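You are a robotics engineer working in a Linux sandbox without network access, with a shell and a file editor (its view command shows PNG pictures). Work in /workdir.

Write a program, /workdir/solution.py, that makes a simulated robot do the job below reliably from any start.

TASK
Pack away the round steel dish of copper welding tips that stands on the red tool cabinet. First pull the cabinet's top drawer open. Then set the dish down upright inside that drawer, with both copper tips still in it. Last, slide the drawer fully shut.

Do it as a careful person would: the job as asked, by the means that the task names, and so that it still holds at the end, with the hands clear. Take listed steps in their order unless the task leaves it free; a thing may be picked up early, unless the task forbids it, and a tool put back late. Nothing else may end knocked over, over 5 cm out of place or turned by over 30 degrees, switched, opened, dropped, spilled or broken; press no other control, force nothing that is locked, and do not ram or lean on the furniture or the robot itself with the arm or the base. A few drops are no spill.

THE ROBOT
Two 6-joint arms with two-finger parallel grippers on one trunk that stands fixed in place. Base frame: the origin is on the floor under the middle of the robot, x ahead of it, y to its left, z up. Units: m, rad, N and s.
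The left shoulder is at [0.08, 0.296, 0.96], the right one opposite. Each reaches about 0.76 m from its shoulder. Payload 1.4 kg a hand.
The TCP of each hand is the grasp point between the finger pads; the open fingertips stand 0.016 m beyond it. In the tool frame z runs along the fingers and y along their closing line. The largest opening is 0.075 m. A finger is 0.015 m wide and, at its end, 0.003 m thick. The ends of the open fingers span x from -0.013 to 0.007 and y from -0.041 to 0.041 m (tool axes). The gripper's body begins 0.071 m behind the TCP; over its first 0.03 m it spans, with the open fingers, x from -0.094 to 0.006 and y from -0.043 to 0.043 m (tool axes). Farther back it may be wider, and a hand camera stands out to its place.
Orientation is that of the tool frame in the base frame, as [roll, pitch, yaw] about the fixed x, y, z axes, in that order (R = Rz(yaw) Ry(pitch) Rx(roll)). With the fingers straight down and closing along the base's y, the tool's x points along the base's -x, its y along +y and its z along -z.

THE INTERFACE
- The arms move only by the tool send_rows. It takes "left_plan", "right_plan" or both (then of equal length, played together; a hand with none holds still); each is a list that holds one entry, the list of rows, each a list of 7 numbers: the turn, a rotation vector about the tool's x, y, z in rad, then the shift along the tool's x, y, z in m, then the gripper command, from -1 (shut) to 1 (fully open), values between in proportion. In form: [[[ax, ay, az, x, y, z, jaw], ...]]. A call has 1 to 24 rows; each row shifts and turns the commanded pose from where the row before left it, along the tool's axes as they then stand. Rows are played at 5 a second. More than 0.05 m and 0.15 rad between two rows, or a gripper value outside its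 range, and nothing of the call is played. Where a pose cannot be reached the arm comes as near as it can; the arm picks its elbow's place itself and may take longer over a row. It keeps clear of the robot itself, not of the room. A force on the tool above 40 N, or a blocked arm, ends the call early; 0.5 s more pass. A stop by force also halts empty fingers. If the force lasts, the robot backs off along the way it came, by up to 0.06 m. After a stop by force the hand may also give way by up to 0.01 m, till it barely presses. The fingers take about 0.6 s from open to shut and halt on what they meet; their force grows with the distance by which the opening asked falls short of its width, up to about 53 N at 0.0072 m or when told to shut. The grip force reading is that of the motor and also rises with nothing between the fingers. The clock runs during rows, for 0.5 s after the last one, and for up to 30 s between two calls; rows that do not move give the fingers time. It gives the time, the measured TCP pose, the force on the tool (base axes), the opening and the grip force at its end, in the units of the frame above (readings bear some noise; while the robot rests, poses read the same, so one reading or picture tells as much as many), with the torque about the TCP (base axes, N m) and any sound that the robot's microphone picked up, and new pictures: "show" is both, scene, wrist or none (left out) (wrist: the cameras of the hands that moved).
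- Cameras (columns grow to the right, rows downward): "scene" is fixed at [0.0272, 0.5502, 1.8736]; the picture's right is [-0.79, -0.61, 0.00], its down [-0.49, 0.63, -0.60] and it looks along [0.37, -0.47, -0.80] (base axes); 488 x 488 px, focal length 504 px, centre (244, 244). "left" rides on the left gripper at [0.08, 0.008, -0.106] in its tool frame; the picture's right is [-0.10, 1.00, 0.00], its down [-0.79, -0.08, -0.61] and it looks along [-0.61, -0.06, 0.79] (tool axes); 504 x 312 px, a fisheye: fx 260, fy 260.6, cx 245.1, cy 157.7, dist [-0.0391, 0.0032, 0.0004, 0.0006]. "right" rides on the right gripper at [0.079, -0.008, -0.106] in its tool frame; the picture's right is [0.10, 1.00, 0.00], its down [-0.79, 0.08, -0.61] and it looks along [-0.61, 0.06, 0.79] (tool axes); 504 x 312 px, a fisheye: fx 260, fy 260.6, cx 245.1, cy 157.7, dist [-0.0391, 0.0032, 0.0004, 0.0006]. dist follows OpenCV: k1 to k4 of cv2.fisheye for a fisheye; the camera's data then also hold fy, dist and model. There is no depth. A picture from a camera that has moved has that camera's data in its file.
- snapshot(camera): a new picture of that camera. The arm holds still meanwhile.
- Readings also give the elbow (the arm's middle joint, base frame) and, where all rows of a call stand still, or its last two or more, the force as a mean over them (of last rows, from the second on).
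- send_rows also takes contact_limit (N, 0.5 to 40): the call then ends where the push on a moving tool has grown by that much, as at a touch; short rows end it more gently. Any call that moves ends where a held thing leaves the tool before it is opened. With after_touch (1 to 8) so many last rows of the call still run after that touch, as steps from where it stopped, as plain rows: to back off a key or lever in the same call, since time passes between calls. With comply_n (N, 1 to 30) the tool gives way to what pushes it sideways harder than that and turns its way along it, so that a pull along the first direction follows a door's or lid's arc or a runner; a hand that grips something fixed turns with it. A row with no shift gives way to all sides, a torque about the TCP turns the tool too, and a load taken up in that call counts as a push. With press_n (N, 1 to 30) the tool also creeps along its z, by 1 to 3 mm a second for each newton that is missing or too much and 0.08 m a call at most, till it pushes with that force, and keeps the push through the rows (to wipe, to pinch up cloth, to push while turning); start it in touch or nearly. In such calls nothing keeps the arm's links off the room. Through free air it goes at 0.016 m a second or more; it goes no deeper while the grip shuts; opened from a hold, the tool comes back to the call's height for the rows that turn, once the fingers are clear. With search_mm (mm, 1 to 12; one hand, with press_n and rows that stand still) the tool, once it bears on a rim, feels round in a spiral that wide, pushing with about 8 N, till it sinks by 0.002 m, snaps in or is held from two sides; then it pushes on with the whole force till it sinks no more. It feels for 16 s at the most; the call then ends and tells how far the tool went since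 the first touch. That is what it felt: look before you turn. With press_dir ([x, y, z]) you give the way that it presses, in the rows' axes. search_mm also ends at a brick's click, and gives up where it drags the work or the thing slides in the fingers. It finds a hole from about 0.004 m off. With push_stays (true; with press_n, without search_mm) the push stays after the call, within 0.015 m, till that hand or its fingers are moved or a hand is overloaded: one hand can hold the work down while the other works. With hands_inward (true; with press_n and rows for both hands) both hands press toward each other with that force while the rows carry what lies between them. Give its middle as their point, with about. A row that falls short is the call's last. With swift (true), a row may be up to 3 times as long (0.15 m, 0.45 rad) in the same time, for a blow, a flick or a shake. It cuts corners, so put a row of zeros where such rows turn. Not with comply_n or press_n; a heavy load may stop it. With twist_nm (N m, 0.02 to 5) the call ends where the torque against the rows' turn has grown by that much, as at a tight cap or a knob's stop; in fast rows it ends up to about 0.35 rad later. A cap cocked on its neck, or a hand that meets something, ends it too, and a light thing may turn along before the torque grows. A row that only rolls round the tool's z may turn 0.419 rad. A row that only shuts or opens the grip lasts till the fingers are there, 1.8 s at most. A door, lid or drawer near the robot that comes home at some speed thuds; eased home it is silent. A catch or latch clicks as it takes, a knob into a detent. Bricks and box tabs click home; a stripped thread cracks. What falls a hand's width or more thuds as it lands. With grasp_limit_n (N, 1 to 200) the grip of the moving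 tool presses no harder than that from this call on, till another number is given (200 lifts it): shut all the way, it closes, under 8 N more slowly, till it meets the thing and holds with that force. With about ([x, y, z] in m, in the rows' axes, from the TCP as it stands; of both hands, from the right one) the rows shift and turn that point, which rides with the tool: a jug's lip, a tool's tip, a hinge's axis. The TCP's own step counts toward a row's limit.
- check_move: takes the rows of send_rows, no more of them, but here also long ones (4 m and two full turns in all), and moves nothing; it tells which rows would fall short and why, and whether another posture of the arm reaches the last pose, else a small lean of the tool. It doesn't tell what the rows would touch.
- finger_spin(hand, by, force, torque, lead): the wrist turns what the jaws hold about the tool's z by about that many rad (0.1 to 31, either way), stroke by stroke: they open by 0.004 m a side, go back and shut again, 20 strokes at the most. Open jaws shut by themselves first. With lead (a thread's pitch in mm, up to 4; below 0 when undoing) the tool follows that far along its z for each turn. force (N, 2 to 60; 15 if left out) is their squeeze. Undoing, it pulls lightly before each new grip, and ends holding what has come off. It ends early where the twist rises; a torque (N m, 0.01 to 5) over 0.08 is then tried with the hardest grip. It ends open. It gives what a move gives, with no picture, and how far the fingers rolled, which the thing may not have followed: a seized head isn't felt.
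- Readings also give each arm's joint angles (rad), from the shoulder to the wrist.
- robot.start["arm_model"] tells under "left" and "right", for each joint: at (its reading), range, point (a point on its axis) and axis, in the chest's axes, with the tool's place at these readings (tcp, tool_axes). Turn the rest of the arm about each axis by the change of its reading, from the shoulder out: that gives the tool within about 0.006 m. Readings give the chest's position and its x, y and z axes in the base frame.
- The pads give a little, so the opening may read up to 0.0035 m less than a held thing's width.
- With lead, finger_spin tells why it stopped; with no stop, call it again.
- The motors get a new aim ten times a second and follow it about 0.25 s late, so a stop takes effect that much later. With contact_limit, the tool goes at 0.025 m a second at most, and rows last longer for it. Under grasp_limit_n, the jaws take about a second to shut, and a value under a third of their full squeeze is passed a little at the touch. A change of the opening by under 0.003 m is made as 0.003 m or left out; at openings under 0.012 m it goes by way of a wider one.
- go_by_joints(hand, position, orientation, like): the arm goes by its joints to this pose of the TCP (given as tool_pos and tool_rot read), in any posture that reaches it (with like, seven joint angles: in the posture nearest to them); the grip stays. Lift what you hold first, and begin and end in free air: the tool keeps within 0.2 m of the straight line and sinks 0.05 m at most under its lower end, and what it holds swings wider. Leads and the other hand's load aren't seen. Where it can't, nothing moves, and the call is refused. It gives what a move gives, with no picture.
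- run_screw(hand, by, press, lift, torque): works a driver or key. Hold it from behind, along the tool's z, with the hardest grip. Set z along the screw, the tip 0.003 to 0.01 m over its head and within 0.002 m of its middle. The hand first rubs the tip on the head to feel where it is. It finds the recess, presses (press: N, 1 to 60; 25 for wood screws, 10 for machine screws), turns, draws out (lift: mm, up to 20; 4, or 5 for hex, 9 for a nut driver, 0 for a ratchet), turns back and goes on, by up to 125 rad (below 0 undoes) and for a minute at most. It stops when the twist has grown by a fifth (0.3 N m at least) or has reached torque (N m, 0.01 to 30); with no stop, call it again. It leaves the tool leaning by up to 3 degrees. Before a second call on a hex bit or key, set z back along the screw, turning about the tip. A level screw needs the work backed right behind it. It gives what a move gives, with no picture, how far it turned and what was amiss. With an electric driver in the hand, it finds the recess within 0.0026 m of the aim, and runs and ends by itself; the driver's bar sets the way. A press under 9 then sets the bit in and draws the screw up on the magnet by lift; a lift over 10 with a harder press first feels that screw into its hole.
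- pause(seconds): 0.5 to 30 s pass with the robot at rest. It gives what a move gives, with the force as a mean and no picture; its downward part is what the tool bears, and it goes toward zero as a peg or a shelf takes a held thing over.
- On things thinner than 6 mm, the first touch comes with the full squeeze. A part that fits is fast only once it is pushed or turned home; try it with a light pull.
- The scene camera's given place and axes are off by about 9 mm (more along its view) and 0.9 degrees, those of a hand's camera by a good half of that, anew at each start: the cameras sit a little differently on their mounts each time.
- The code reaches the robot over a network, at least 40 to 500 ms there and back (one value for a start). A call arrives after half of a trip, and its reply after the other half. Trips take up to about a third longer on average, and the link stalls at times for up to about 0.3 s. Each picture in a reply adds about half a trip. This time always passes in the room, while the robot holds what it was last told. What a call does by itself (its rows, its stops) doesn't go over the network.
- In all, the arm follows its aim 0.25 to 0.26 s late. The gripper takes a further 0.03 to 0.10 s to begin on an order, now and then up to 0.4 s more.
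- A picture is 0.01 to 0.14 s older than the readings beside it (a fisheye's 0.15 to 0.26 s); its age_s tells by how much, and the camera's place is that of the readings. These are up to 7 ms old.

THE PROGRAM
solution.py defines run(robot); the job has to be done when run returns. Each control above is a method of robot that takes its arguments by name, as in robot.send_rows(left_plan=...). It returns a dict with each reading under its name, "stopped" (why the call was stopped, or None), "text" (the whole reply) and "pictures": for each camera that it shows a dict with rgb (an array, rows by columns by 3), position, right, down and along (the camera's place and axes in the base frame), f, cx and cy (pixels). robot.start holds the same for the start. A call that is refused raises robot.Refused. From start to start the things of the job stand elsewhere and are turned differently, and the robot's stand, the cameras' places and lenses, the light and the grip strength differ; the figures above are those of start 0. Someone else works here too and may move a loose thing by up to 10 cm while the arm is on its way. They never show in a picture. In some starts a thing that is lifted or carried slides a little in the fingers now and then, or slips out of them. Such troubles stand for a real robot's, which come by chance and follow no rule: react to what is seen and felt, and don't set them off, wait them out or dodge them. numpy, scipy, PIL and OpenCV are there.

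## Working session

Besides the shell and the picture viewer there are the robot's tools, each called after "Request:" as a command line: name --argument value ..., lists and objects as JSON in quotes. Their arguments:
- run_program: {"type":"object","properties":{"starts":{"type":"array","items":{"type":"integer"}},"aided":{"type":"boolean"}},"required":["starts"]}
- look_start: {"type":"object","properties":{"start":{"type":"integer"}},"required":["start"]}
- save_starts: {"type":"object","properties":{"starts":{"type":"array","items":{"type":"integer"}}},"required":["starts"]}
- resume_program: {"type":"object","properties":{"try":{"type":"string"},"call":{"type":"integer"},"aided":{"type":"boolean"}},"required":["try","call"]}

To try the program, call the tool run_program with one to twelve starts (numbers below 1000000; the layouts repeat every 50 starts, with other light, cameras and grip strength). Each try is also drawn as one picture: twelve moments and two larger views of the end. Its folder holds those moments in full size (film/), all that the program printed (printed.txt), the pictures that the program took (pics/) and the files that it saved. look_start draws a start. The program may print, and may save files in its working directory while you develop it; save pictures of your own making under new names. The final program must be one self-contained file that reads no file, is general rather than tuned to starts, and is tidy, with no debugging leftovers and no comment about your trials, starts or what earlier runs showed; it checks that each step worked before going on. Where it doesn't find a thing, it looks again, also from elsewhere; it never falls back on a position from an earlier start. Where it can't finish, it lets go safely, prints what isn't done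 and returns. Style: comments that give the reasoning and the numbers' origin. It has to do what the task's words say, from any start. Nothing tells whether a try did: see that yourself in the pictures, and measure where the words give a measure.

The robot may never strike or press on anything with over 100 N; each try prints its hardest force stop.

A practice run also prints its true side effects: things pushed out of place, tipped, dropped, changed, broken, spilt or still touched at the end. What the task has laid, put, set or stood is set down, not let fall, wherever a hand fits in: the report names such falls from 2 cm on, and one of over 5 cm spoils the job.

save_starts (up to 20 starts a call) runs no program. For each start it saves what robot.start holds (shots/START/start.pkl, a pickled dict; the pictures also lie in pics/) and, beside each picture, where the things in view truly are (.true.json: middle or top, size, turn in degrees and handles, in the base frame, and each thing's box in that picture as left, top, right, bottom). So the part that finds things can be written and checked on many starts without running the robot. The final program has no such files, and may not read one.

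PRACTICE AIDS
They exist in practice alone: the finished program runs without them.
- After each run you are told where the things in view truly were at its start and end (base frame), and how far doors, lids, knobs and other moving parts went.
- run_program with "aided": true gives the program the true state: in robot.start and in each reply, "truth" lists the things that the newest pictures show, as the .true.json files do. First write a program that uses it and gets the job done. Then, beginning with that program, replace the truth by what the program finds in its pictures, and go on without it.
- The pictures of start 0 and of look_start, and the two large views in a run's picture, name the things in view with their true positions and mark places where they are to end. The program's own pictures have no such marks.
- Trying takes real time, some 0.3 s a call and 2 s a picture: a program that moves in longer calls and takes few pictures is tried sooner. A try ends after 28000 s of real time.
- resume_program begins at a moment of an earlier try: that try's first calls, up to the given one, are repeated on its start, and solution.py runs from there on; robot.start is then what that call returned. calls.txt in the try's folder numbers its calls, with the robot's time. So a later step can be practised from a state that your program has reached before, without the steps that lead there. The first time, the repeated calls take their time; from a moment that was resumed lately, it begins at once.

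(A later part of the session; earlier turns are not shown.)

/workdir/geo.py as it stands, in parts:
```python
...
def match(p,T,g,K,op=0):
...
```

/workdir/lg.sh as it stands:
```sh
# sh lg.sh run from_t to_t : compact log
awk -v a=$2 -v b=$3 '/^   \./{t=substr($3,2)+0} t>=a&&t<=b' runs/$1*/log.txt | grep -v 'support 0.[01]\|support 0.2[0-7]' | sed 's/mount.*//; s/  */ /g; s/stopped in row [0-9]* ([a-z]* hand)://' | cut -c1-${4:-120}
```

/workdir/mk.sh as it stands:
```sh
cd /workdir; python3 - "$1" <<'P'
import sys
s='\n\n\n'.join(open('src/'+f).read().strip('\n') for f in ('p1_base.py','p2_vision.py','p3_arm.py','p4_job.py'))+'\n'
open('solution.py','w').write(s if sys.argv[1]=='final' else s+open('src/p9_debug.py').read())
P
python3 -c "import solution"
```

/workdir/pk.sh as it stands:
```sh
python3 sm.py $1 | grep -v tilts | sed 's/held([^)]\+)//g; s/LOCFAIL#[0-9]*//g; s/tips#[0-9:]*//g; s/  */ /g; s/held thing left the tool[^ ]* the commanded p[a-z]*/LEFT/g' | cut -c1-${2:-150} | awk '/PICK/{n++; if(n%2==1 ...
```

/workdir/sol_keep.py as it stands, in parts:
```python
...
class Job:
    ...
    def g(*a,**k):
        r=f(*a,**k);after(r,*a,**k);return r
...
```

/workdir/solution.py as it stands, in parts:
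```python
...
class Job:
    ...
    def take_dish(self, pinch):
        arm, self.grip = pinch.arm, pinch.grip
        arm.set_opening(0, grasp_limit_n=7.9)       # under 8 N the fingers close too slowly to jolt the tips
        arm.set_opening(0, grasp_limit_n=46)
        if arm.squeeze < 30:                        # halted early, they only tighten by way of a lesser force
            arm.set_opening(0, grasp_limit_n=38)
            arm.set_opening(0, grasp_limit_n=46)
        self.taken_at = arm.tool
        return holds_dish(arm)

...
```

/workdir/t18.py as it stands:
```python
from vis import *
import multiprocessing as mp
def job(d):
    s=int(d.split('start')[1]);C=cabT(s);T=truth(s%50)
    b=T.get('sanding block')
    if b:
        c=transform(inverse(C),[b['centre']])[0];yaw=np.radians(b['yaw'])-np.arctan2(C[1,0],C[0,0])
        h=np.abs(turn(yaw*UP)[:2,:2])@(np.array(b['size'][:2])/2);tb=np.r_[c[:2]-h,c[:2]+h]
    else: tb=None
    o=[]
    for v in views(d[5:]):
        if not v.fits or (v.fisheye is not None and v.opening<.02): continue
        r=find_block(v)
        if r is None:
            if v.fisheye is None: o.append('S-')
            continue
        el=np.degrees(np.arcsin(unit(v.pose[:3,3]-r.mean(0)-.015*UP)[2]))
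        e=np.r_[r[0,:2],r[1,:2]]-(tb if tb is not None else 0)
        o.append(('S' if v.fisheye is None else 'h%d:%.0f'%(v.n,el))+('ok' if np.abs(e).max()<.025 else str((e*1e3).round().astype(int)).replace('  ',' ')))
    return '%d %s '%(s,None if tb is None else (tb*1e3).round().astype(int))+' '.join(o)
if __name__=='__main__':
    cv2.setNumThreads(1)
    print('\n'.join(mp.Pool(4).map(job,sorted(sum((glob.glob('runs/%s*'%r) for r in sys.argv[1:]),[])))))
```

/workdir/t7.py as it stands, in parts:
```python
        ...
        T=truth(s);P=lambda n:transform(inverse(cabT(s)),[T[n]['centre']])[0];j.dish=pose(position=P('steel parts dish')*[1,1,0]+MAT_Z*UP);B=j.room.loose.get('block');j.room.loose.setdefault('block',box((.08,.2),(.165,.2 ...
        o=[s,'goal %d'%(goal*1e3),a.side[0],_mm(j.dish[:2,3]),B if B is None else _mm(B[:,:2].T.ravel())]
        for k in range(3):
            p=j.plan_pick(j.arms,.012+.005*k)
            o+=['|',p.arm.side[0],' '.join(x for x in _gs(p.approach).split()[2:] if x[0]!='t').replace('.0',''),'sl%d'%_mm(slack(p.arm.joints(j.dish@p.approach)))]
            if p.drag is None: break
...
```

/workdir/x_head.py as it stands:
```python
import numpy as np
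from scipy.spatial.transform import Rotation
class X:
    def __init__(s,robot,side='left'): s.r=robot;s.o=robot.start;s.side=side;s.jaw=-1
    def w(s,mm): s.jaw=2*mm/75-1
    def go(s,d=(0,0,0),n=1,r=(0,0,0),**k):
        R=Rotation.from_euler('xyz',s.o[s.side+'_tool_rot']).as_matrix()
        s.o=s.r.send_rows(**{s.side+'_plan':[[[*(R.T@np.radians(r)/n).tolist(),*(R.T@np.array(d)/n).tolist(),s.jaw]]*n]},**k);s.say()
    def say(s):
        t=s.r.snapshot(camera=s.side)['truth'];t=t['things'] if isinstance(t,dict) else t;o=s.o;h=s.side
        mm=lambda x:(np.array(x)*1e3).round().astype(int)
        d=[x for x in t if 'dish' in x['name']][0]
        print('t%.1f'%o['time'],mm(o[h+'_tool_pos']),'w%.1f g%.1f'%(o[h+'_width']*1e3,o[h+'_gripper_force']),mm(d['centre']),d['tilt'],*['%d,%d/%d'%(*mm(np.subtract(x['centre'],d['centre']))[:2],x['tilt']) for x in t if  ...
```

Request:
run_program --starts '[524,525,526,527,528,529,530,531,532,533,535,536]'

```text
start 524: the program ran to its end; ended at 110 s after 65 calls; force stops 0; side effects: none; picture: runs/087_start524/film.png
truly, at the start (base frame, m): top tool cabinet drawer middle [0.637, 0.241, 0.872], slid to 0.0 (shut 0.0, open 0.375); steel parts dish middle [0.665, 0.141, 0.981], turned -45.0 degrees; sanding block middle [0.481, 0.368, 0.975], turned 45.0 degrees; new contact tip middle [0.651, 0.156, 0.977], turned -45.0 degrees; new contact tip middle [0.679, 0.127, 0.977], turned -45.0 degrees; second tool cabinet drawer middle [0.637, 0.241, 0.779], slid to 0.0 (shut 0.0, open 0.375); vice handle middle [0.663, -0.568, 0.928], turned to 0.0 degrees (shut 0.0, open 8640.0); third tool cabinet drawer middle [0.637, 0.241, 0.685], slid to 0.0 (shut 0.0, open 0.375); ink pad middle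 [0.898, 0.276, 0.966], turned -45.0 degrees; vice jaw middle [0.786, -0.444, 0.912], slid to 0.0 (shut 0.0, open 0.096)
truly, at the end (base frame, m): top tool cabinet drawer middle [0.637, 0.241, 0.872], slid to 0.0 (shut 0.0, open 0.375); steel parts dish middle [0.659, 0.198, 0.873], turned -65.0 degrees; sanding block middle [0.481, 0.368, 0.975], turned 45.0 degrees; new contact tip middle [0.65, 0.217, 0.87], turned -64.0 degrees; new contact tip middle [0.669, 0.183, 0.87], turned -60.0 degrees; second tool cabinet drawer middle [0.637, 0.241, 0.779], slid to 0.0 (shut 0.0, open 0.375)
truly, parts that move: top tool cabinet drawer slides from 0 (shut) to 375 (open) mm: 0 at the start, 0 to 211.1 on the way, 0 at the end; second tool cabinet drawer slides from 0 (shut) to 375 (open) mm: 0 at the start, 0 to 0 on the way, 0 at the end; vice handle turns from 0 (shut) to 8640 (open) degrees: 0 at the start, 0 to 0 on the way, 0 at the end; third tool cabinet drawer slides from 0 (shut) to 375 (open) mm: 0 at the start, 0 to 0 on the way, 0 at the end; vice jaw slides from 0 (shut) to 96 (open) mm: 0 at the start, 0 to 0 on the way, 0 at the end; fourth tool cabinet drawer slides from 0 (shut) to 375 (open) mm: 0 at the start, 0 to 0 on the way, 0 at the end
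Done: the dish stands in the shut top drawer with both tips in it.

start 525: the program ran to its end; ended at 107 s after 66 calls; force stops 0; side effects: none; picture: runs/087_start525/film.png
truly, at the start (base frame, m): top tool cabinet drawer middle [0.673, 0.206, 0.872], slid to 0.0 (shut 0.0, open 0.375); steel parts dish middle [0.643, 0.163, 0.981], turned -45.0 degrees; sanding block middle [0.516, 0.332, 0.975], turned 45.0 degrees; new contact tip middle [0.629, 0.177, 0.977], turned -45.0 degrees; new contact tip middle [0.657, 0.149, 0.977], turned -45.0 degrees; second tool cabinet drawer middle [0.673, 0.206, 0.779], slid to 0.0 (shut 0.0, open 0.375); ink pad middle [0.876, 0.298, 0.966], turned -45.0 degrees; third tool cabinet drawer middle [0.673, 0.206, 0.685], slid to 0.0 (shut 0.0, open 0.375); vice handle middle [0.698, -0.603, 0.928], turned to 0.0 degrees (shut 0.0, open 8640.0)
truly, at the end (base frame, m): top tool cabinet drawer middle [0.673, 0.206, 0.872], slid to 0.0 (shut 0.0, open 0.375); steel parts dish middle [0.684, 0.21, 0.873], turned -64.0 degrees; sanding block middle [0.516, 0.332, 0.975], turned 45.0 degrees; new contact tip middle [0.675, 0.231, 0.869], turned -62.0 degrees; new contact tip middle [0.694, 0.195, 0.87], turned -62.0 degrees
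truly, parts that move: top tool cabinet drawer slides from 0 (shut) to 375 (open) mm: 0 at the start, 0 to 262.9 on the way, 0 at the end; second tool cabinet drawer slides from 0 (shut) to 375 (open) mm: 0 at the start, 0 to 0 on the way, 0 at the end; third tool cabinet drawer slides from 0 (shut) to 375 (open) mm: 0 at the start, 0 to 0 on the way, 0 at the end; vice handle turns from 0 (shut) to 8640 (open) degrees: 0 at the start, 0 to 0 on the way, 0 at the end; fourth tool cabinet drawer slides from 0 (shut) to 375 (open) mm: 0 at the start, 0 to 0 on the way, 0 at the end
Done: the dish stands in the shut top drawer with both tips in it.

start 526: the program ran to its end; ended at 129 s after 68 calls; force stops 0; side effects: none; picture: runs/087_start526/film.png
truly, at the start (base frame, m): top tool cabinet drawer middle [0.673, 0.277, 0.872], slid to 0.0 (shut 0.0, open 0.375); steel parts dish middle [0.615, 0.262, 0.981], turned -45.0 degrees; sanding block middle [0.516, 0.403, 0.975], turned 45.0 degrees; new contact tip middle [0.601, 0.276, 0.977], turned -45.0 degrees; new contact tip middle [0.629, 0.247, 0.977], turned -45.0 degrees; vice handle middle [0.698, -0.532, 0.928], turned to 0.0 degrees (shut 0.0, open 8640.0); second tool cabinet drawer middle [0.673, 0.277, 0.779], slid to 0.0 (shut 0.0, open 0.375); third tool cabinet drawer middle [0.673, 0.277, 0.685], slid to 0.0 (shut 0.0, open 0.375); vice jaw middle [0.821, -0.409, 0.912], slid to 0.0 (shut 0.0, open 0.096)
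truly, at the end (base frame, m): top tool cabinet drawer middle [0.673, 0.277, 0.872], slid to 0.0 (shut 0.0, open 0.375); steel parts dish middle [0.688, 0.284, 0.873], turned -64.0 degrees; sanding block middle [0.516, 0.403, 0.975], turned 45.0 degrees; new contact tip middle [0.679, 0.302, 0.87], turned -64.0 degrees; new contact tip middle [0.696, 0.266, 0.87], turned -64.0 degrees; second tool cabinet drawer middle [0.673, 0.277, 0.779], slid to 0.0 (shut 0.0, open 0.375)
truly, parts that move: top tool cabinet drawer slides from 0 (shut) to 375 (open) mm: 0 at the start, 0 to 269.8 on the way, 0 at the end; vice handle turns from 0 (shut) to 8640 (open) degrees: 0 at the start, 0 to 0 on the way, 0 at the end; second tool cabinet drawer slides from 0 (shut) to 375 (open) mm: 0 at the start, 0 to 0 on the way, 0 at the end; third tool cabinet drawer slides from 0 (shut) to 375 (open) mm: 0 at the start, 0 to 0 on the way, 0 at the end; vice jaw slides from 0 (shut) to 96 (open) mm: 0 at the start, 0 to 0 on the way, 0 at the end; fourth tool cabinet drawer slides from 0 (shut) to 375 (open) mm: 0 at the start, 0 to 0 on the way, 0 at the end
Done: the dish stands in the shut top drawer with both tips in it.

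start 527: the program ran to its end; ended at 107 s after 67 calls; force stops 0; side effects: none; picture: runs/087_start527/film.png
truly, at the start (base frame, m): top tool cabinet drawer middle [0.673, 0.206, 0.872], slid to 0.0 (shut 0.0, open 0.375); steel parts dish middle [0.694, 0.112, 0.981], turned -45.0 degrees; sanding block middle [0.516, 0.332, 0.975], turned 45.0 degrees; new contact tip middle [0.68, 0.127, 0.977], turned -45.0 degrees; new contact tip middle [0.708, 0.098, 0.977], turned -45.0 degrees; second tool cabinet drawer middle [0.673, 0.206, 0.779], slid to 0.0 (shut 0.0, open 0.375); third tool cabinet drawer middle [0.673, 0.206, 0.685], slid to 0.0 (shut 0.0, open 0.375); vice handle middle [0.698, -0.603, 0.928], turned to 0.0 degrees (shut 0.0, open 8640.0); ink pad middle [0.927, 0.247, 0.966], turned -45.0 degrees
truly, at the end (base frame, m): top tool cabinet drawer middle [0.673, 0.206, 0.872], slid to 0.0 (shut 0.0, open 0.375); steel parts dish middle [0.691, 0.2, 0.873], turned -71.0 degrees; sanding block middle [0.516, 0.332, 0.975], turned 45.0 degrees; new contact tip middle [0.684, 0.221, 0.869], turned -71.0 degrees; new contact tip middle [0.7, 0.187, 0.87], turned -65.0 degrees; vice handle middle [0.698, -0.603, 0.928], turned to 0.0 degrees (shut 0.0, open 8640.0); second tool cabinet drawer middle [0.673, 0.206, 0.779], slid to 0.0 (shut 0.0, open 0.375)
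truly, parts that move: top tool cabinet drawer slides from 0 (shut) to 375 (open) mm: 0 at the start, 0 to 258.2 on the way, 0 at the end; second tool cabinet drawer slides from 0 (shut) to 375 (open) mm: 0 at the start, 0 to 0 on the way, 0 at the end; third tool cabinet drawer slides from 0 (shut) to 375 (open) mm: 0 at the start, 0 to 0 on the way, 0 at the end; vice handle turns from 0 (shut) to 8640 (open) degrees: 0 at the start, 0 to 0 on the way, 0 at the end; fourth tool cabinet drawer slides from 0 (shut) to 375 (open) mm: 0 at the start, 0 to 0 on the way, 0 at the end
Done: the dish stands in the shut top drawer with both tips in it.

start 528: the program ran to its end; ended at 107 s after 66 calls; force stops 0; side effects: none; picture: runs/087_start528/film.png
truly, at the start (base frame, m): top tool cabinet drawer middle [0.637, 0.241, 0.872], slid to 0.0 (shut 0.0, open 0.375); steel parts dish middle [0.577, 0.229, 0.981], turned -45.0 degrees; sanding block middle [0.481, 0.368, 0.975], turned 45.0 degrees; new contact tip middle [0.563, 0.243, 0.977], turned -45.0 degrees; new contact tip middle [0.591, 0.215, 0.977], turned -45.0 degrees; second tool cabinet drawer middle [0.637, 0.241, 0.779], slid to 0.0 (shut 0.0, open 0.375); ink pad middle [0.81, 0.363, 0.966], turned -45.0 degrees; vice handle middle [0.663, -0.568, 0.928], turned to 0.0 degrees (shut 0.0, open 8640.0); third tool cabinet drawer middle [0.637, 0.241, 0.685], slid to 0.0 (shut 0.0, open 0.375); vice jaw middle [0.786, -0.444, 0.912], slid to 0.0 (shut 0.0, open 0.096); rubber stamp middle [0.916, 0.286, 0.999], turned -45.0 degrees
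truly, at the end (base frame, m): top tool cabinet drawer middle [0.637, 0.241, 0.872], slid to 0.0 (shut 0.0, open 0.375); steel parts dish middle [0.632, 0.232, 0.873], turned -65.0 degrees; sanding block middle [0.481, 0.368, 0.975], turned 45.0 degrees; new contact tip middle [0.624, 0.25, 0.87], turned -65.0 degrees; new contact tip middle [0.64, 0.214, 0.87], turned -65.0 degrees; second tool cabinet drawer middle [0.637, 0.241, 0.779], slid to 0.0 (shut 0.0, open 0.375)
truly, parts that move: top tool cabinet drawer slides from 0 (shut) to 375 (open) mm: 0 at the start, 0 to 218.6 on the way, 0 at the end; second tool cabinet drawer slides from 0 (shut) to 375 (open) mm: 0 at the start, 0 to 0 on the way, 0 at the end; vice handle turns from 0 (shut) to 8640 (open) degrees: 0 at the start, 0 to 0 on the way, 0 at the end; third tool cabinet drawer slides from 0 (shut) to 375 (open) mm: 0 at the start, 0 to 0 on the way, 0 at the end; vice jaw slides from 0 (shut) to 96 (open) mm: 0 at the start, 0 to 0 on the way, 0 at the end; fourth tool cabinet drawer slides from 0 (shut) to 375 (open) mm: 0 at the start, 0 to 0 on the way, 0 at the end
Done: the dish stands in the shut top drawer with both tips in it.

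start 529: the program ran to its end; ended at 127 s after 67 calls; force stops 0; side effects: tip was pushed out of place; picture: runs/087_start529/film.png
truly, at the start (base frame, m): top tool cabinet drawer middle [0.743, 0.206, 0.872], slid to 0.0 (shut 0.0, open 0.375); steel parts dish middle [0.662, 0.215, 0.981], turned -45.0 degrees; sanding block middle [0.587, 0.332, 0.975], turned 45.0 degrees; parts bin middle [0.297, 0.65, 0.86], turned -49.0 degrees; new contact tip middle [0.648, 0.229, 0.977], turned -45.0 degrees; new contact tip middle [0.676, 0.201, 0.977], turned -45.0 degrees
truly, at the end (base frame, m): top tool cabinet drawer middle [0.743, 0.206, 0.872], slid to 0.0 (shut 0.0, open 0.375); steel parts dish middle [0.755, 0.22, 0.873], turned -79.0 degrees; sanding block middle [0.587, 0.332, 0.975], turned 45.0 degrees
truly, parts that move: top tool cabinet drawer slides from 0 (shut) to 375 (open) mm: 0 at the start, 0 to 271.9 on the way, 0 at the end; second tool cabinet drawer slides from 0 (shut) to 375 (open) mm: 0 at the start, 0 to 0 on the way, 0 at the end; third tool cabinet drawer slides from 0 (shut) to 375 (open) mm: 0 at the start, 0 to 0 on the way, 0 at the end; fourth tool cabinet drawer slides from 0 (shut) to 375 (open) mm: 0 at the start, 0 to 0 on the way, 0 at the end
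Done: the dish stands in the shut top drawer with both tips in it.

start 530: the program ran to its end; ended at 175 s after 108 calls; force stops 0; side effects: none; picture: runs/087_start530/film.png
truly, at the start (base frame, m): top tool cabinet drawer middle [0.708, 0.171, 0.872], slid to 0.0 (shut 0.0, open 0.375); steel parts dish middle [0.752, 0.144, 0.981], turned -45.0 degrees; sanding block middle [0.552, 0.297, 0.975], turned 45.0 degrees; new contact tip middle [0.738, 0.158, 0.977], turned -45.0 degrees; new contact tip middle [0.767, 0.13, 0.977], turned -45.0 degrees; second tool cabinet drawer middle [0.708, 0.171, 0.779], slid to 0.0 (shut 0.0, open 0.375); third tool cabinet drawer middle [0.708, 0.171, 0.685], slid to 0.0 (shut 0.0, open 0.375); parts bin middle [0.262, 0.614, 0.86], turned -49.0 degrees
truly, at the end (base frame, m): top tool cabinet drawer middle [0.708, 0.171, 0.872], slid to 0.0 (shut 0.0, open 0.375); steel parts dish middle [0.72, 0.179, 0.873], turned -63.0 degrees; sanding block middle [0.552, 0.297, 0.975], turned 45.0 degrees; new contact tip middle [0.71, 0.197, 0.87], turned -63.0 degrees; new contact tip middle [0.727, 0.162, 0.87], turned -64.0 degrees
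truly, parts that move: top tool cabinet drawer slides from 0 (shut) to 375 (open) mm: 0 at the start, 0 to 270.5 on the way, 0 at the end; second tool cabinet drawer slides from 0 (shut) to 375 (open) mm: 0 at the start, 0 to 0 on the way, 0 at the end; third tool cabinet drawer slides from 0 (shut) to 375 (open) mm: 0 at the start, 0 to 0 on the way, 0 at the end; fourth tool cabinet drawer slides from 0 (shut) to 375 (open) mm: 0 at the start, 0 to 0 on the way, 0 at the end
Done: the dish stands in the shut top drawer with both tips in it.

start 531: the program ran to its end; ended at 100 s after 61 calls; force stops 0; side effects: none; picture: runs/087_start531/film.png
truly, at the start (base frame, m): top tool cabinet drawer middle [0.637, 0.241, 0.872], slid to 0.0 (shut 0.0, open 0.375); steel parts dish middle [0.659, 0.147, 0.981], turned -45.0 degrees; sanding block middle [0.481, 0.368, 0.975], turned 45.0 degrees; new contact tip middle [0.645, 0.161, 0.977], turned -45.0 degrees; new contact tip middle [0.673, 0.133, 0.977], turned -45.0 degrees; second tool cabinet drawer middle [0.637, 0.241, 0.779], slid to 0.0 (shut 0.0, open 0.375); vice handle middle [0.663, -0.568, 0.928], turned to 0.0 degrees (shut 0.0, open 8640.0); third tool cabinet drawer middle [0.637, 0.241, 0.685], slid to 0.0 (shut 0.0, open 0.375); ink pad middle [0.892, 0.281, 0.966], turned -45.0 degrees; vice jaw middle [0.786, -0.444, 0.912], slid to 0.0 (shut 0.0, open 0.096)
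truly, at the end (base frame, m): top tool cabinet drawer middle [0.637, 0.241, 0.872], slid to 0.0 (shut 0.0, open 0.375); steel parts dish middle [0.635, 0.231, 0.873], turned -65.0 degrees; sanding block middle [0.481, 0.368, 0.975], turned 45.0 degrees; new contact tip middle [0.627, 0.25, 0.87], turned -65.0 degrees; new contact tip middle [0.646, 0.216, 0.87], turned -58.0 degrees; second tool cabinet drawer middle [0.637, 0.241, 0.779], slid to 0.0 (shut 0.0, open 0.375)
truly, parts that move: top tool cabinet drawer slides from 0 (shut) to 375 (open) mm: 0 at the start, 0 to 222.6 on the way, 0 at the end; second tool cabinet drawer slides from 0 (shut) to 375 (open) mm: 0 at the start, 0 to 0 on the way, 0 at the end; vice handle turns from 0 (shut) to 8640 (open) degrees: 0 at the start, 0 to 0 on the way, 0 at the end; third tool cabinet drawer slides from 0 (shut) to 375 (open) mm: 0 at the start, 0 to 0 on the way, 0 at the end; vice jaw slides from 0 (shut) to 96 (open) mm: 0 at the start, 0 to 0 on the way, 0 at the end; fourth tool cabinet drawer slides from 0 (shut) to 375 (open) mm: 0 at the start, 0 to 0 on the way, 0 at the end
Done: the dish stands in the shut top drawer with both tips in it.

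start 532: the program ran to its end; ended at 107 s after 65 calls; force stops 0; side effects: none; picture: runs/087_start532/film.png
truly, at the start (base frame, m): top tool cabinet drawer middle [0.637, 0.241, 0.872], slid to 0.0 (shut 0.0, open 0.375); steel parts dish middle [0.602, 0.204, 0.981], turned -45.0 degrees; sanding block middle [0.481, 0.368, 0.975], turned 45.0 degrees; new contact tip middle [0.588, 0.218, 0.977], turned -45.0 degrees; new contact tip middle [0.617, 0.19, 0.977], turned -45.0 degrees; second tool cabinet drawer middle [0.637, 0.241, 0.779], slid to 0.0 (shut 0.0, open 0.375); ink pad middle [0.836, 0.338, 0.966], turned -45.0 degrees; vice handle middle [0.663, -0.568, 0.928], turned to 0.0 degrees (shut 0.0, open 8640.0); third tool cabinet drawer middle [0.637, 0.241, 0.685], slid to 0.0 (shut 0.0, open 0.375); vice jaw middle [0.786, -0.444, 0.912], slid to 0.0 (shut 0.0, open 0.096)
truly, at the end (base frame, m): top tool cabinet drawer middle [0.637, 0.241, 0.872], slid to 0.0 (shut 0.0, open 0.375); steel parts dish middle [0.627, 0.228, 0.873], turned -63.0 degrees; sanding block middle [0.481, 0.368, 0.975], turned 45.0 degrees; new contact tip middle [0.618, 0.247, 0.87], turned -61.0 degrees; new contact tip middle [0.635, 0.211, 0.87], turned -64.0 degrees; second tool cabinet drawer middle [0.637, 0.241, 0.779], slid to 0.0 (shut 0.0, open 0.375)
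truly, parts that move: top tool cabinet drawer slides from 0 (shut) to 375 (open) mm: 0 at the start, 0 to 209.8 on the way, 0 at the end; second tool cabinet drawer slides from 0 (shut) to 375 (open) mm: 0 at the start, 0 to 0 on the way, 0 at the end; vice handle turns from 0 (shut) to 8640 (open) degrees: 0 at the start, 0 to 0 on the way, 0 at the end; third tool cabinet drawer slides from 0 (shut) to 375 (open) mm: 0 at the start, 0 to 0 on the way, 0 at the end; vice jaw slides from 0 (shut) to 96 (open) mm: 0 at the start, 0 to 0 on the way, 0 at the end; fourth tool cabinet drawer slides from 0 (shut) to 375 (open) mm: 0 at the start, 0 to 0 on the way, 0 at the end
Done: the dish stands in the shut top drawer with both tips in it.

start 533: the program ran to its end; ended at 163 s after 100 calls; force stops 0; side effects: none; picture: runs/087_start533/film.png
truly, at the start (base frame, m): top tool cabinet drawer middle [0.673, 0.206, 0.872], slid to 0.0 (shut 0.0, open 0.375); steel parts dish middle [0.691, 0.115, 0.981], turned -45.0 degrees; sanding block middle [0.516, 0.332, 0.975], turned 45.0 degrees; new contact tip middle [0.677, 0.129, 0.977], turned -45.0 degrees; new contact tip middle [0.705, 0.101, 0.977], turned -45.0 degrees; second tool cabinet drawer middle [0.673, 0.206, 0.779], slid to 0.0 (shut 0.0, open 0.375); third tool cabinet drawer middle [0.673, 0.206, 0.685], slid to 0.0 (shut 0.0, open 0.375); vice handle middle [0.698, -0.603, 0.928], turned to 0.0 degrees (shut 0.0, open 8640.0); ink pad middle [0.924, 0.25, 0.966], turned -45.0 degrees
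truly, at the end (base frame, m): top tool cabinet drawer middle [0.673, 0.206, 0.872], slid to 0.0 (shut 0.0, open 0.375); steel parts dish middle [0.681, 0.211, 0.873], turned -63.0 degrees; sanding block middle [0.52, 0.333, 0.975], turned 46.0 degrees; new contact tip middle [0.672, 0.227, 0.87], turned -63.0 degrees; new contact tip middle [0.689, 0.194, 0.87], turned -61.0 degrees
truly, parts that move: top tool cabinet drawer slides from 0 (shut) to 375 (open) mm: 0 at the start, 0 to 257.5 on the way, 0 at the end; second tool cabinet drawer slides from 0 (shut) to 375 (open) mm: 0 at the start, 0 to 0 on the way, 0 at the end; third tool cabinet drawer slides from 0 (shut) to 375 (open) mm: 0 at the start, 0 to 0 on the way, 0 at the end; vice handle turns from 0 (shut) to 8640 (open) degrees: 0 at the start, 0 to 0 on the way, 0 at the end; fourth tool cabinet drawer slides from 0 (shut) to 375 (open) mm: 0 at the start, 0 to 0 on the way, 0 at the end
Done: the dish stands in the shut top drawer with both tips in it.

start 535: the program ran to its end; ended at 126 s after 70 calls; force stops 0; side effects: none; picture: runs/087_start535/film.png
truly, at the start (base frame, m): top tool cabinet drawer middle [0.673, 0.206, 0.872], slid to 0.0 (shut 0.0, open 0.375); steel parts dish middle [0.716, 0.179, 0.981], turned -45.0 degrees; sanding block middle [0.516, 0.332, 0.975], turned 45.0 degrees; new contact tip middle [0.702, 0.193, 0.977], turned -45.0 degrees; new contact tip middle [0.73, 0.165, 0.977], turned -45.0 degrees; second tool cabinet drawer middle [0.673, 0.206, 0.779], slid to 0.0 (shut 0.0, open 0.375); third tool cabinet drawer middle [0.673, 0.206, 0.685], slid to 0.0 (shut 0.0, open 0.375); vice handle middle [0.698, -0.603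, 0.928], turned to 0.0 degrees (shut 0.0, open 8640.0)
truly, at the end (base frame, m): top tool cabinet drawer middle [0.673, 0.206, 0.872], slid to 0.0 (shut 0.0, open 0.375); steel parts dish middle [0.658, 0.238, 0.873], turned -61.0 degrees; sanding block middle [0.516, 0.332, 0.975], turned 45.0 degrees; new contact tip middle [0.649, 0.255, 0.87], turned -62.0 degrees; new contact tip middle [0.666, 0.219, 0.87], turned -63.0 degrees; second tool cabinet drawer middle [0.673, 0.206, 0.779], slid to 0.0 (shut 0.0, open 0.375)
truly, parts that move: top tool cabinet drawer slides from 0 (shut) to 375 (open) mm: 0 at the start, 0 to 257.7 on the way, 0 at the end; second tool cabinet drawer slides from 0 (shut) to 375 (open) mm: 0 at the start, 0 to 0 on the way, 0 at the end; third tool cabinet drawer slides from 0 (shut) to 375 (open) mm: 0 at the start, 0 to 0 on the way, 0 at the end; vice handle turns from 0 (shut) to 8640 (open) degrees: 0 at the start, 0 to 0 on the way, 0 at the end; fourth tool cabinet drawer slides from 0 (shut) to 375 (open) mm: 0 at the start, 0 to 0 on the way, 0 at the end
Done: the dish stands in the shut top drawer with both tips in it.

start 536: the program ran to its end; ended at 182 s after 103 calls; force stops 0; side effects: none; picture: runs/087_start536/film.png
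truly, at the start (base frame, m): top tool cabinet drawer middle [0.673, 0.206, 0.872], slid to 0.0 (shut 0.0, open 0.375); steel parts dish middle [0.7, 0.106, 0.981], turned -45.0 degrees; sanding block middle [0.516, 0.332, 0.975], turned 45.0 degrees; new contact tip middle [0.686, 0.12, 0.977], turned -45.0 degrees; new contact tip middle [0.714, 0.092, 0.977], turned -45.0 degrees; second tool cabinet drawer middle [0.673, 0.206, 0.779], slid to 0.0 (shut 0.0, open 0.375); third tool cabinet drawer middle [0.673, 0.206, 0.685], slid to 0.0 (shut 0.0, open 0.375); vice handle middle [0.698, -0.603, 0.928], turned to 0.0 degrees (shut 0.0, open 8640.0)
truly, at the end (base frame, m): top tool cabinet drawer middle [0.673, 0.206, 0.872], slid to 0.0 (shut 0.0, open 0.375); steel parts dish middle [0.675, 0.212, 0.873], turned -66.0 degrees; sanding block middle [0.516, 0.332, 0.975], turned 45.0 degrees; new contact tip middle [0.666, 0.228, 0.87], turned -69.0 degrees; new contact tip middle [0.68, 0.195, 0.87], turned -68.0 degrees; second tool cabinet drawer middle [0.673, 0.206, 0.779], slid to 0.0 (shut 0.0, open 0.375)
truly, parts that move: top tool cabinet drawer slides from 0 (shut) to 375 (open) mm: 0 at the start, 0 to 263.9 on the way, 0 at the end; second tool cabinet drawer slides from 0 (shut) to 375 (open) mm: 0 at the start, 0 to 0 on the way, 0 at the end; third tool cabinet drawer slides from 0 (shut) to 375 (open) mm: 0 at the start, 0 to 0 on the way, 0 at the end; vice handle turns from 0 (shut) to 8640 (open) degrees: 0 at the start, 0 to 0 on the way, 0 at the end; fourth tool cabinet drawer slides from 0 (shut) to 375 (open) mm: 0 at the start, 0 to 0 on the way, 0 at the end
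Done: the dish stands in the shut top drawer with both tips in it.
```

```bash
cd /workdir && sh pk.sh 087 | grep '529\|530\|533\|536\|535'; sh lg.sh 087_start529 58 100 115 | grep -v 'locate\|fit_dish' | head -44
```

```text
087_start530 108 calls left az127 flare48 slant-1.1 roll1 DRAG[-79 112]  left az149 flare18 slant14 roll1 so0.002 Done
087_start535 70 calls left az157 flare27 slant26.9 roll1 so0.012 Done
087_start536 103 calls left az113 flare48 slant1.1 roll-1 DRAG[-17 140]  left az98 flare21 slant-8.4 roll-1 so-0.002 Done
087_start533 100 calls left az119 flare48 slant-1.1 roll1 DRAG[-15 138]  left az119 flare21 slant-9.5 roll1 so0.003 Done
087_start529 67 calls left az157 flare21 slant20.3 roll1 sup#8:0.28 so-0.007 Done
 . l t58 d [ 7 -16 -28] at [ 48 87 1008] F [0 0 2] w27.5 g0 x0.4 sl 19 
 . l t59 d [ 0 -1 -13] at [ 48 87 991] F [-7 9 -4] w27.5 g0 x0.4 sl 19 
 . l t60 d [ 0 -1 3] at [ 49 86 994] F [-6 8 -3] w27.5 g0 x0.3 sl 19 
 . l t63 d [0 0 0] at [ 48 85 993] F [ 2 -1 1] w6.1 g8 x2.1 sl 19 
 . l t65 d [0 0 0] at [ 48 85 993] F [1 0 1] w5.6 g55 x0.9 sl 19 
 . l t67 d [-4 4 53] at [ 39 97 1011] F [ 2 -2 -5] w5.6 g55 x0.3 sl 18 
 . l t69 d [-1 1 16] at [ 36 101 1034] F [ 6 -7 2] w2.5 g55 x0.9 sl 18 
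 . l t70 d [0 0 0] at [ 36 100 1034] F [ 3 -3 -1] w2.3 g55 x0.3 sl 18 
held r69.0 z40.8 az155 flare20.4 twist-4.6 slant14.2 roll1
 . l t74 d [-168 -47 -2] at [-131 60 1035] F [-5 11 -3] w2.3 g55 x0.8 sl 29 
 . l t75 d [0 0 0] at [-132 60 1035] F [-3 6 0] w2.3 g55 x0.3 sl 29 
held r70.7 z43.2 az155 flare19.7 twist-3.9 slant14.4 roll1
 . l t79 d [ 2 -3 -55] at [-133 55 981] F [ 0 0 -1] w2.3 g55 x0.9 sl 38 
 . l t80 d [0 0 0] at [-133 55 981] F [0 0 0] w2.2 g55 x0.4 sl 38 
held r72.2 z48.1 az155 flare21.5 twist-4.4 slant14.0 roll1
 . l t83 d [ 0 7 -60] at [-134 55 911] F [ 3 -8 0] w2.3 g55 x0.8 sl 38 
 . l t84 d [-1 4 9] at [-135 59 913] F [ 3 -9 0] w2.3 g55 x0.3 sl 38 
 . l t85 d [0 0 0] at [-135 59 913] F [ 2 -4 0] w2.3 g55 x0.3 sl 38 
held r73.5 z48.8 az153 flare21.7 twist-3.7 slant14.3 roll1
 . l t88 d [ 0 0 -5] at [-129 58 908] F [ 3 -7 0] w2.3 g55 x0.8 sl 38 
 . l t89 d [ 0 0 -4] at [-130 57 907] F [ 0 -2 -1] w2.3 g55 x0.4 sl 38 
 . l t90 d [ 0 0 -4] at [-129 57 906] F [ 3 -7 0] w2.3 g55 x0.4 sl 38 
 . l t91 d [ 0 0 -4] at [-130 57 902] F [ 1 -3 0] w2.3 g55 x0.4 sl 38 
 . l t92 d [ 0 0 -4] at [-130 57 900] F [ 1 -1 0] w2.3 g55 x0.3 sl 38 
 . l t93 d [ 0 0 -4] at [-129 56 899] F [ 0 -1 0] w2.3 g55 x0.4 sl 38 
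 . l t94 d [ 0 0 -4] at [-129 56 897] F [-2 3 0] w2.3 g55 x0.3 sl 38 
 . l t96 d [0 0 0] at [-126 46 902] F [-3 5 -1] w28.3 g0 x0.6 sl 38 
 . l t98 d [-1 28 73] at [-126 70 974] F [-1 -1 -2] w28.3 g0 x0.4 sl 41 
 . l t99 d [0 0 0] at [-126 71 977] F [-1 0 -1] w74.9 g0 x0.7 sl 41 
 . l t100 d [0 0 0] at [-126 71 977] F [ 0 0 -1] w74.9 g0 x0.4 sl 41 
tips#14:2
```

```bash
cd /workdir && awk '$2>59 && $2<100{printf "%s:%s ",$1,$2}' runs/087_start529/calls.txt; cat x_head.py > solution.py && echo 'def run(robot): X(robot).say()' >> solution.py; cp solution.py x_say.py; cp runs/087_start529/solution.py /tmp/s.py; sh mk.sh; python3 vis.py 087_start529 3 1 9 10 11 12 13 14; cp x_say.py solution.py
```

```text
28:59.4 29:60.4 30:63.2 31:64.8 32:66.8 33:68.6 34:69.6 35:70.0 36:74.4 37:75.4 38:75.8 39:78.6 40:79.7 41:80.0 42:83.1 43:84.1 44:85.1 45:85.5 46:87.8 47:88.9 48:90.0 49:91.1 50:92.1 51:93.2 52:94.2 53:95.5 54:97.6 55:99.0 
```

View /workdir/pics/z.png

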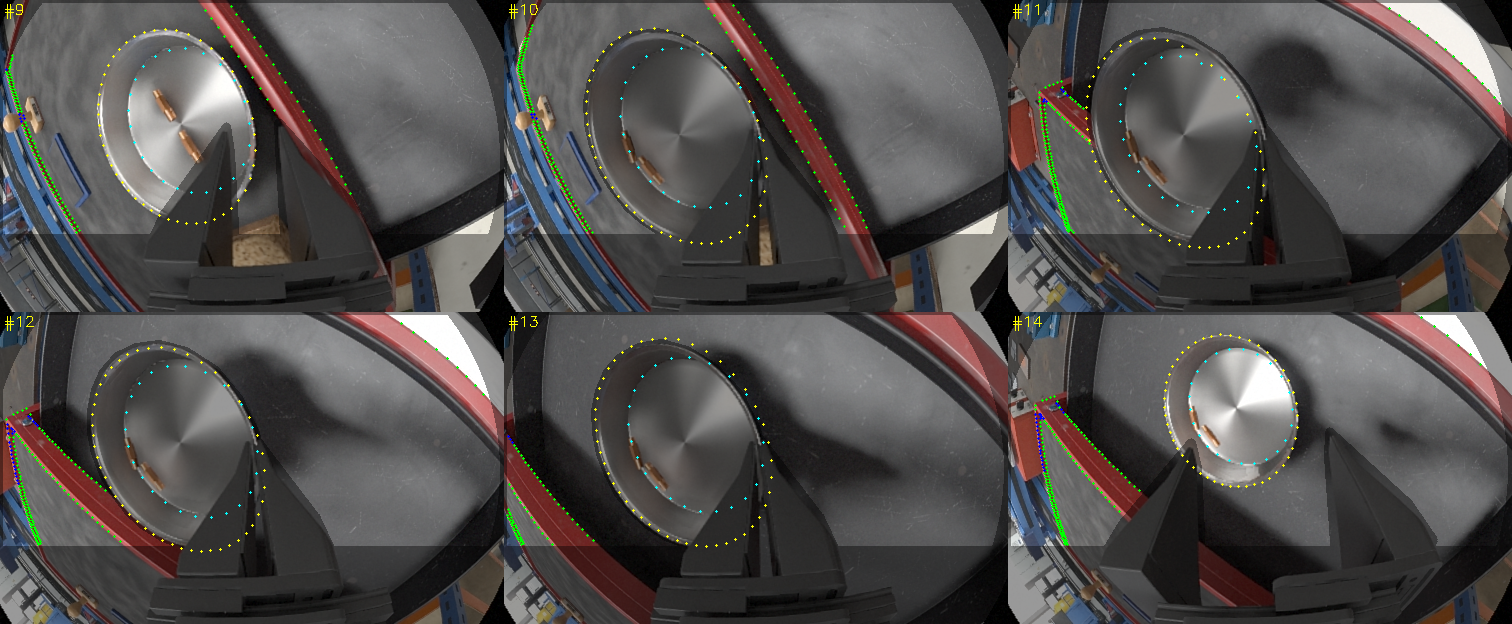

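Request:
resume_program --try "087_start529" --call 32 --aided true

```text
start 529: the program ran to its end; ended at 67 s after 1 calls; force stops 0; side effects: tip dish is still touched; cabinet drawer6 is still touched; picture: runs/088_start529/film.png
truly, at the start (base frame, m): top tool cabinet drawer middle [0.743, 0.206, 0.872], slid to 0.0 (shut 0.0, open 0.375); steel parts dish middle [0.662, 0.215, 0.981], turned -45.0 degrees; sanding block middle [0.587, 0.332, 0.975], turned 45.0 degrees; parts bin middle [0.297, 0.65, 0.86], turned -49.0 degrees; new contact tip middle [0.648, 0.229, 0.977], turned -45.0 degrees; new contact tip middle [0.676, 0.201, 0.977], turned -45.0 degrees
truly, at the end (base frame, m): top tool cabinet drawer middle [0.552, 0.014, 0.872], slid to 0.2708 (shut 0.0, open 0.375); steel parts dish middle [0.646, 0.22, 0.999], turned -42.0 degrees; top tool cabinet drawer inside top [0.615, 0.078, 0.852], turned -45.0 degrees; new contact tip middle [0.632, 0.234, 0.995], turned -41.0 degrees; new contact tip middle [0.664, 0.214, 0.997], turned -23.0 degrees; sanding block middle [0.587, 0.332, 0.975], turned 45.0 degrees; ink pad middle [0.895, 0.349, 0.966], turned -45.0 degrees; third tool cabinet drawer middle [0.743, 0.206, 0.685], slid to 0.0 (shut 0.0, open 0.375); rubber stamp middle [1.001, 0.272, 0.999], turned -45.0 degrees
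truly, parts that move: top tool cabinet drawer slides from 0 (shut) to 375 (open) mm: 0 at the start, 0 to 270.8 on the way, 270.8 at the end; second tool cabinet drawer slides from 0 (shut) to 375 (open) mm: 0 at the start, 0 to 0 on the way, 0 at the end; third tool cabinet drawer slides from 0 (shut) to 375 (open) mm: 0 at the start, 0 to 0 on the way, 0 at the end; fourth tool cabinet drawer slides from 0 (shut) to 375 (open) mm: 0 at the start, 0 to 0 on the way, 0 at the end
t66.8 [ 584  189 1009] w5.6 g55.4 [646 220 999] 2 -14,14/2 18,-6/2
```

```bash
cd /workdir && cat > ex.py <<'E'
# calls with excess time while the dish is held
import glob,re,sys,numpy as np
for d in sorted(sum((glob.glob('runs/%s_*'%r) for r in sys.argv[1:]),[])):
    try: L=open(d+'/log.txt').read().split('\n')
    except: continue
    rows=[];prev=True
    for l in L:
        m=re.match(r'   \. \w t(\d+) d \[([^\]]*)\].* w(\S+) g(\d+) x(\S+)',l)
        if m: rows.append((int(m[1]),np.abs(np.array(m[2].split(),float)).max(),float(m[3]),int(m[4]),float(m[5]),prev,'left the' in l))
        prev=bool(m)
    if not rows: continue
    b=np.median([r[4] for r in rows if r[5]]);o=[]
    for p,r in zip(rows,rows[1:]):
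        if r[2]<25 and p[2]<25 and r[1]>0 and (r[4]>b*(1.3 if r[5] else 2.6)+.33 or abs(r[2]-p[2])>.9): o.append('t%d w%.1f>%.1f g%d x%.1f%s;'%(r[0],p[2],r[2],r[3],r[4],'L'*r[6]))
    if o: print(d[5:],'b%.1f'%b,*o)
E
python3 ex.py 066 067 068 069 087
```

```text
066_start1 b0.4 t183 w4.9>3.8 g49 x1.0; t190 w3.8>3.8 g48 x1.6; t267 w10.0>9.7 g54 x0.9;
066_start45 b0.1 t123 w5.5>4.6 g58 x0.2;
067_start36 b0.2 t94 w17.8>16.2 g0 x0.5L;
067_start9 b0.1 t139 w7.5>7.5 g47 x0.7;
068_start501 b0.3 t143 w10.4>9.2 g54 x0.7;
068_start507 b0.4 t78 w5.7>4.0 g50 x1.0;
069_start513 b0.2 t69 w19.6>18.9 g3 x0.6;
069_start514 b0.4 t75 w14.9>15.2 g0 x1.3L; t132 w16.1>14.9 g0 x0.7L;
069_start519 b0.1 t68 w17.5>16.0 g0 x0.8L;
069_start523 b0.1 t55 w13.9>9.6 g18 x0.3; t56 w9.6>13.9 g0 x0.4L; t107 w14.5>13.5 g1 x0.1;
087_start527 b0.1 t55 w7.9>6.8 g48 x0.5;
087_start529 b0.4 t69 w5.6>2.5 g55 x0.9;
numpy/_core/fromnumeric.py:3860: RuntimeWarning: Mean of empty slice.
  return _methods._mean(a, axis=axis, dtype=dtype,
numpy/_core/_methods.py:144: RuntimeWarning: invalid value encountered in scalar divide
  ret = ret.dtype.type(ret / rcount)
```

```bash
cd /workdir && cat > ex2.py <<'E'
import glob,re,sys,numpy as np,collections
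tot=collections.Counter();hit=collections.defaultdict(list)
for d in sorted(glob.glob('runs/0*')):
    try: L=open(d+'/log.txt').read().split('\n');S=open(d+'/solution.py').read()
    except: continue
    kind='slow' if '7.9' in S else 'cond46' if 'grasp_limit_n=46' in S else 'none'
    rows=[]
    for l in L:
        m=re.match(r'   \. \w t(\d+) d \[([^\]]*)\].* w(\S+) g(\d+)',l)
        if m: rows.append((int(m[1]),np.abs(np.array(m[2].split(),float)).max(),float(m[3]),int(m[4])))
    c=[(p,r) for p,r in zip(rows,rows[1:]) if r[2]<12 and 1.3<p[2]<12 and r[1]>0 and p[3]>15]
    if not c: continue
    tot[kind]+=1
    o=['%.1f>%.1f'%(p[2],r[2]) for p,r in c if abs(r[2]-p[2])>.9]
    if o: hit[kind].append(d[5:].replace('start','')+':'+','.join(o))
for k in tot: print(k,tot[k],len(hit[k]),*hit[k])
E
python3 ex2.py
```

```text
none 27 5 018_15:6.2>4.3,4.2>2.9 023_51:8.4>4.0 024_107:6.8>2.5,2.5>5.1 024_110:4.9>3.6 027_143:7.0>0.0
cond46 55 9 031_127:7.2>5.0,4.8>0.0 031_133:6.8>0.0 034_150:9.9>0.0 034_152:6.4>5.5 034_193:7.5>5.3 034_197:5.4>4.2 040_256:7.6>5.9 040_260:2.3>0.0 042_260:6.4>0.0
slow 87 15 046_217:7.9>6.6 051_150:5.1>3.8 051_302:7.5>6.3 052_291:4.2>3.1 052_309:8.3>6.7 053_314:8.4>7.2 060_367:8.0>6.5 064_313:3.6>2.4 064_417:8.2>6.6 066_1:4.9>3.8 066_45:5.5>4.6 068_501:10.4>9.2 068_507:5.7>4.0 087_527:7.9>6.8 087_529:5.6>2.5
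```

```bash
cd /workdir && sh mk.sh; sh lg.sh 087_start533 46 100 115 | grep -v 'locate\|fit_dish\|tips' | cut -c1-95 | head -48; python3 t18.py 087_start533
```

```text
 . l t46 d [0 0 0] at [ 52 19 1067] F [ 2 -4 2] w28.6 g0 x0.7 sl 63 
 . l t48 d [ 14 -14 -53] at [ 64 5 1027] F [ 1 -1 1] w28.6 g0 x0.2 sl 65 
 . l t49 d [ 2 0 -13] at [ 65 4 1011] F [-5 8 -2] w28.6 g0 x0.3 sl 66 
 . l t50 d [0 0 0] at [ 65 5 1011] F [-2 2 0] w28.6 g0 x0.2 sl 66 
 . l t53 d [0 0 0] at [ 65 5 1008] F [-1 2 0] w28.6 g0 x0.4 sl 66 
 . l t55 d [ 15 -22 -20] at [ 78 -15 985] F [-4 5 -2] w28.6 g0 x0.2 sl 65 
 . l t56 d [ 1 -3 3] at [ 81 -19 990] F [-4 5 -2] w28.6 g0 x0.2 sl 61 
 . l t57 d [0 0 0] at [ 80 -18 987] F [-3 5 1] w16.7 g5 x0.8 sl 62 
 . l t58 d [0 0 0] at [ 80 -17 987] F [0 2 0] w16.7 g5 x0.2 sl 62 
 . l t60 d [0 0 0] at [ 79 -18 984] F [ 2 -4 2] w17.0 g6 x0.2 sl 64 
 . l t61 d [-1 2 31] at [ 76 -13 986] F [ 4 -6 -2] w17.0 g7 x0.2 sl 64 
 . l t62 d [ 0 0 11] at [ 75 -8 987] F [ 4 -4 -4] w17.3 g8 x0.3 sl 64 
 . l t63 d [0 0 9] at [ 73 -6 996] F [ 4 -8 -4] w17.3 g8 x0.2 sl 64 
 . l t67 d [ -8 127 1] at [ 63 122 989] F [ 3 -4 -2] w17.3 g8 x0.2 sl 75 
 . l t69 d [ 0 0 -7] at [ 62 124 988] F [-4 4 -7] w17.3 g9 x0.2 sl 76 
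 . l t70 d [ 0 0 -4] at [ 61 123 988] F [-2 4 -3] w17.3 g8 x0.2 sl 76 
 . l t71 d [ 0 0 -4] at [ 63 122 987] F [0 0 0] w17.3 g8 x0.2 sl 76 
 . l t72 d [ 0 0 -4] at [ 64 121 987] F [-2 4 0] w17.3 g8 x0.2 sl 76 
 . l t72 d [ 0 0 -4] at [ 65 120 987] F [0 1 0] w17.3 g8 x0.2 sl 76 
 . l t73 d [ 0 0 -4] at [ 68 117 986] F [-1 0 3] w17.3 g8 x0.2 sl 76 
 . l t74 d [ 0 0 -4] at [ 68 116 986] F [0 1 2] w17.3 g8 x0.2 sl 76 
 . l t75 d [ 0 0 -4] at [ 69 114 986] F [1 1 3] w17.3 g9 x0.2 sl 76 
 . l t76 d [0 0 0] at [ 71 111 991] F [0 0 2] w28.2 g0 x0.4 sl 76 
 . l t78 d [-25 42 76] at [ 48 150 1057] F [-1 0 -3] w28.2 g0 x0.1 sl 77 
 . l t80 d [0 0 0] at [ 47 151 1058] F [ 0 0 -2] w74.8 g0 x0.6 sl 78 
 . l t80 d [0 0 0] at [ 47 151 1058] F [-1 -1 -2] w74.8 g0 x0.2 sl 78 
plan_pick ('left', 'r68.5 z34.7 az119 flare21.0 twist-6.3 slant-9.5 roll1', '')
 . l t86 d [ 7 -20 11] at [ 54 132 1076] F [-6 8 -8] w74.8 g0 x0.5 sl 13 
 . l t87 d [0 0 0] at [ 55 131 1076] F [-4 4 -4] w74.8 g0 x0.2 sl 13 
plan_pick ('left', 'r68.5 z34.7 az119 flare21.0 twist-6.3 slant-9.5 roll1', '')
 . l t91 d [-2 1 -8] at [ 56 130 1067] F [ 3 -3 3] w74.8 g0 x0.4 sl 14 
 . l t92 d [0 0 0] at [ 56 130 1067] F [2 0 2] w74.8 g0 x0.2 sl 14 
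 . l t95 d [0 0 0] at [ 56 131 1066] F [0 1 0] w28.2 g0 x0.9 sl 13 
 . l t97 d [ 6 -6 -39] at [ 62 125 1024] F [ 4 -5 4] w28.2 g0 x0.2 sl 30 
 . l t98 d [0 0 0] at [ 62 125 1024] F [ 3 -5 2] w28.2 g0 x0.2 sl 30 
 . l t100 d [0 0 0] at [ 61 126 1023] F [ 3 -3 2] w28.2 g0 x0.4 sl 30 
533 [ 86 168 196 230] Sok Sok h11:38ok h12:37ok
```

```bash
cd /workdir && sed -i "s/'sl%d'%_mm(slack(p.arm.joints(j.dish@p.approach)))\]/'sl%d'%_mm(slack(p.arm.joints(j.dish@p.approach))),'D%d'%_mm(np.linalg.norm(j.dish[:3,3]-p.arm.shoulder))]/; s/,B if B is None else _mm(B\[:,:2\].T.ravel())\]/]/" t7.py && python3 t7.py 0 1 3 4 5 6 7 9 10 11 12 13 14 15 19 20 23 24 27 29 30 33 35 36 | sed 's/goal [0-9]* //'
```

```text
0 r [158 -49] | l az127 flare48 slant5.3 roll1 sl35 D695 DRAG [-64 129] | l az106 flare18 slant-8 roll-1 sl25 D554
1 r [156 -50] | r az164 flare54 slant-18.7 roll-1 sl9 D761 DRAG [-61 -20] | r az151 flare30 slant-33.2 roll-1 sl7 D697
3 r [112  74] | l az134 flare18 slant2.1 roll1 sl46 D497
4 r [112 -92] | l az106 flare51 slant0.8 roll-1 sl15 D740 DRAG [-17 137] | l az157 flare18 slant25.9 roll1 sl15 D615
5 r [112   1] | l az106 flare21 slant-8.4 roll-1 sl24 D584
6 r [112  16] | l az157 flare21 slant14.3 roll1 sl14 D610
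7 r [112  -3] | l az91 flare21 slant-14.3 roll-1 sl17 D605
9 r [112 -13] | l az113 flare51 slant0.8 roll-1 sl11 D745 DRAG [-17  83] | l az157 flare30 slant21.3 roll1 sl19 D668
10 r [112  76] | l az149 flare24 slant14.7 roll1 sl19 D617
11 r [152 -50] | l az157 flare24 slant26.6 roll1 sl20 D642
12 r [112  76] | l az149 flare24 slant14.7 roll1 sl15 D621
13 r [187 -50] | l az113 flare54 slant-5.8 roll-1 sl10 D754 DRAG [-83 115] | l az149 flare21 slant20.3 roll1 sl19 D613
14 r [112  14] | l az113 flare48 slant1.1 roll-1 sl19 D725 DRAG [-17  56] | l az157 flare27 slant32.9 roll1 sl19 D669
15 r [157 -51] | l az157 flare24 slant32.5 roll1 sl9 D667
19 r [112 -83] | l az106 flare48 slant1.1 roll-1 sl29 D713 DRAG [-17 138] | l az98 flare21 slant-8.4 roll-1 sl22 D585
20 r [112 -78] | l az149 flare21 slant14.3 roll1 sl19 D609
23 r [112 -95] | l az119 flare48 slant-1.1 roll1 sl58 D679 DRAG [-17 140] | l az98 flare18 slant-8 roll-1 sl25 D548
24 r [112 -91] | l az149 flare21 slant26.2 roll1 sl20 D629
27 r [112 -82] | l az149 flare24 slant32.5 roll1 sl16 D660
29 r [112  64] | l az157 flare21 slant14.3 roll1 sl14 D608
30 r [175 -49] | l az121 flare48 slant1.1 roll-1 sl23 D715 DRAG [-81 124] | l az106 flare21 slant-8.4 roll-1 sl43 D567
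33 r [112 -78] | l az149 flare27 slant26.9 roll1 sl16 D666
35 r [175 -50] | l az157 flare27 slant32.9 roll1 sl14 D675
36 r [112 -91] | l az149 flare27 slant26.9 roll1 sl17 D667
```

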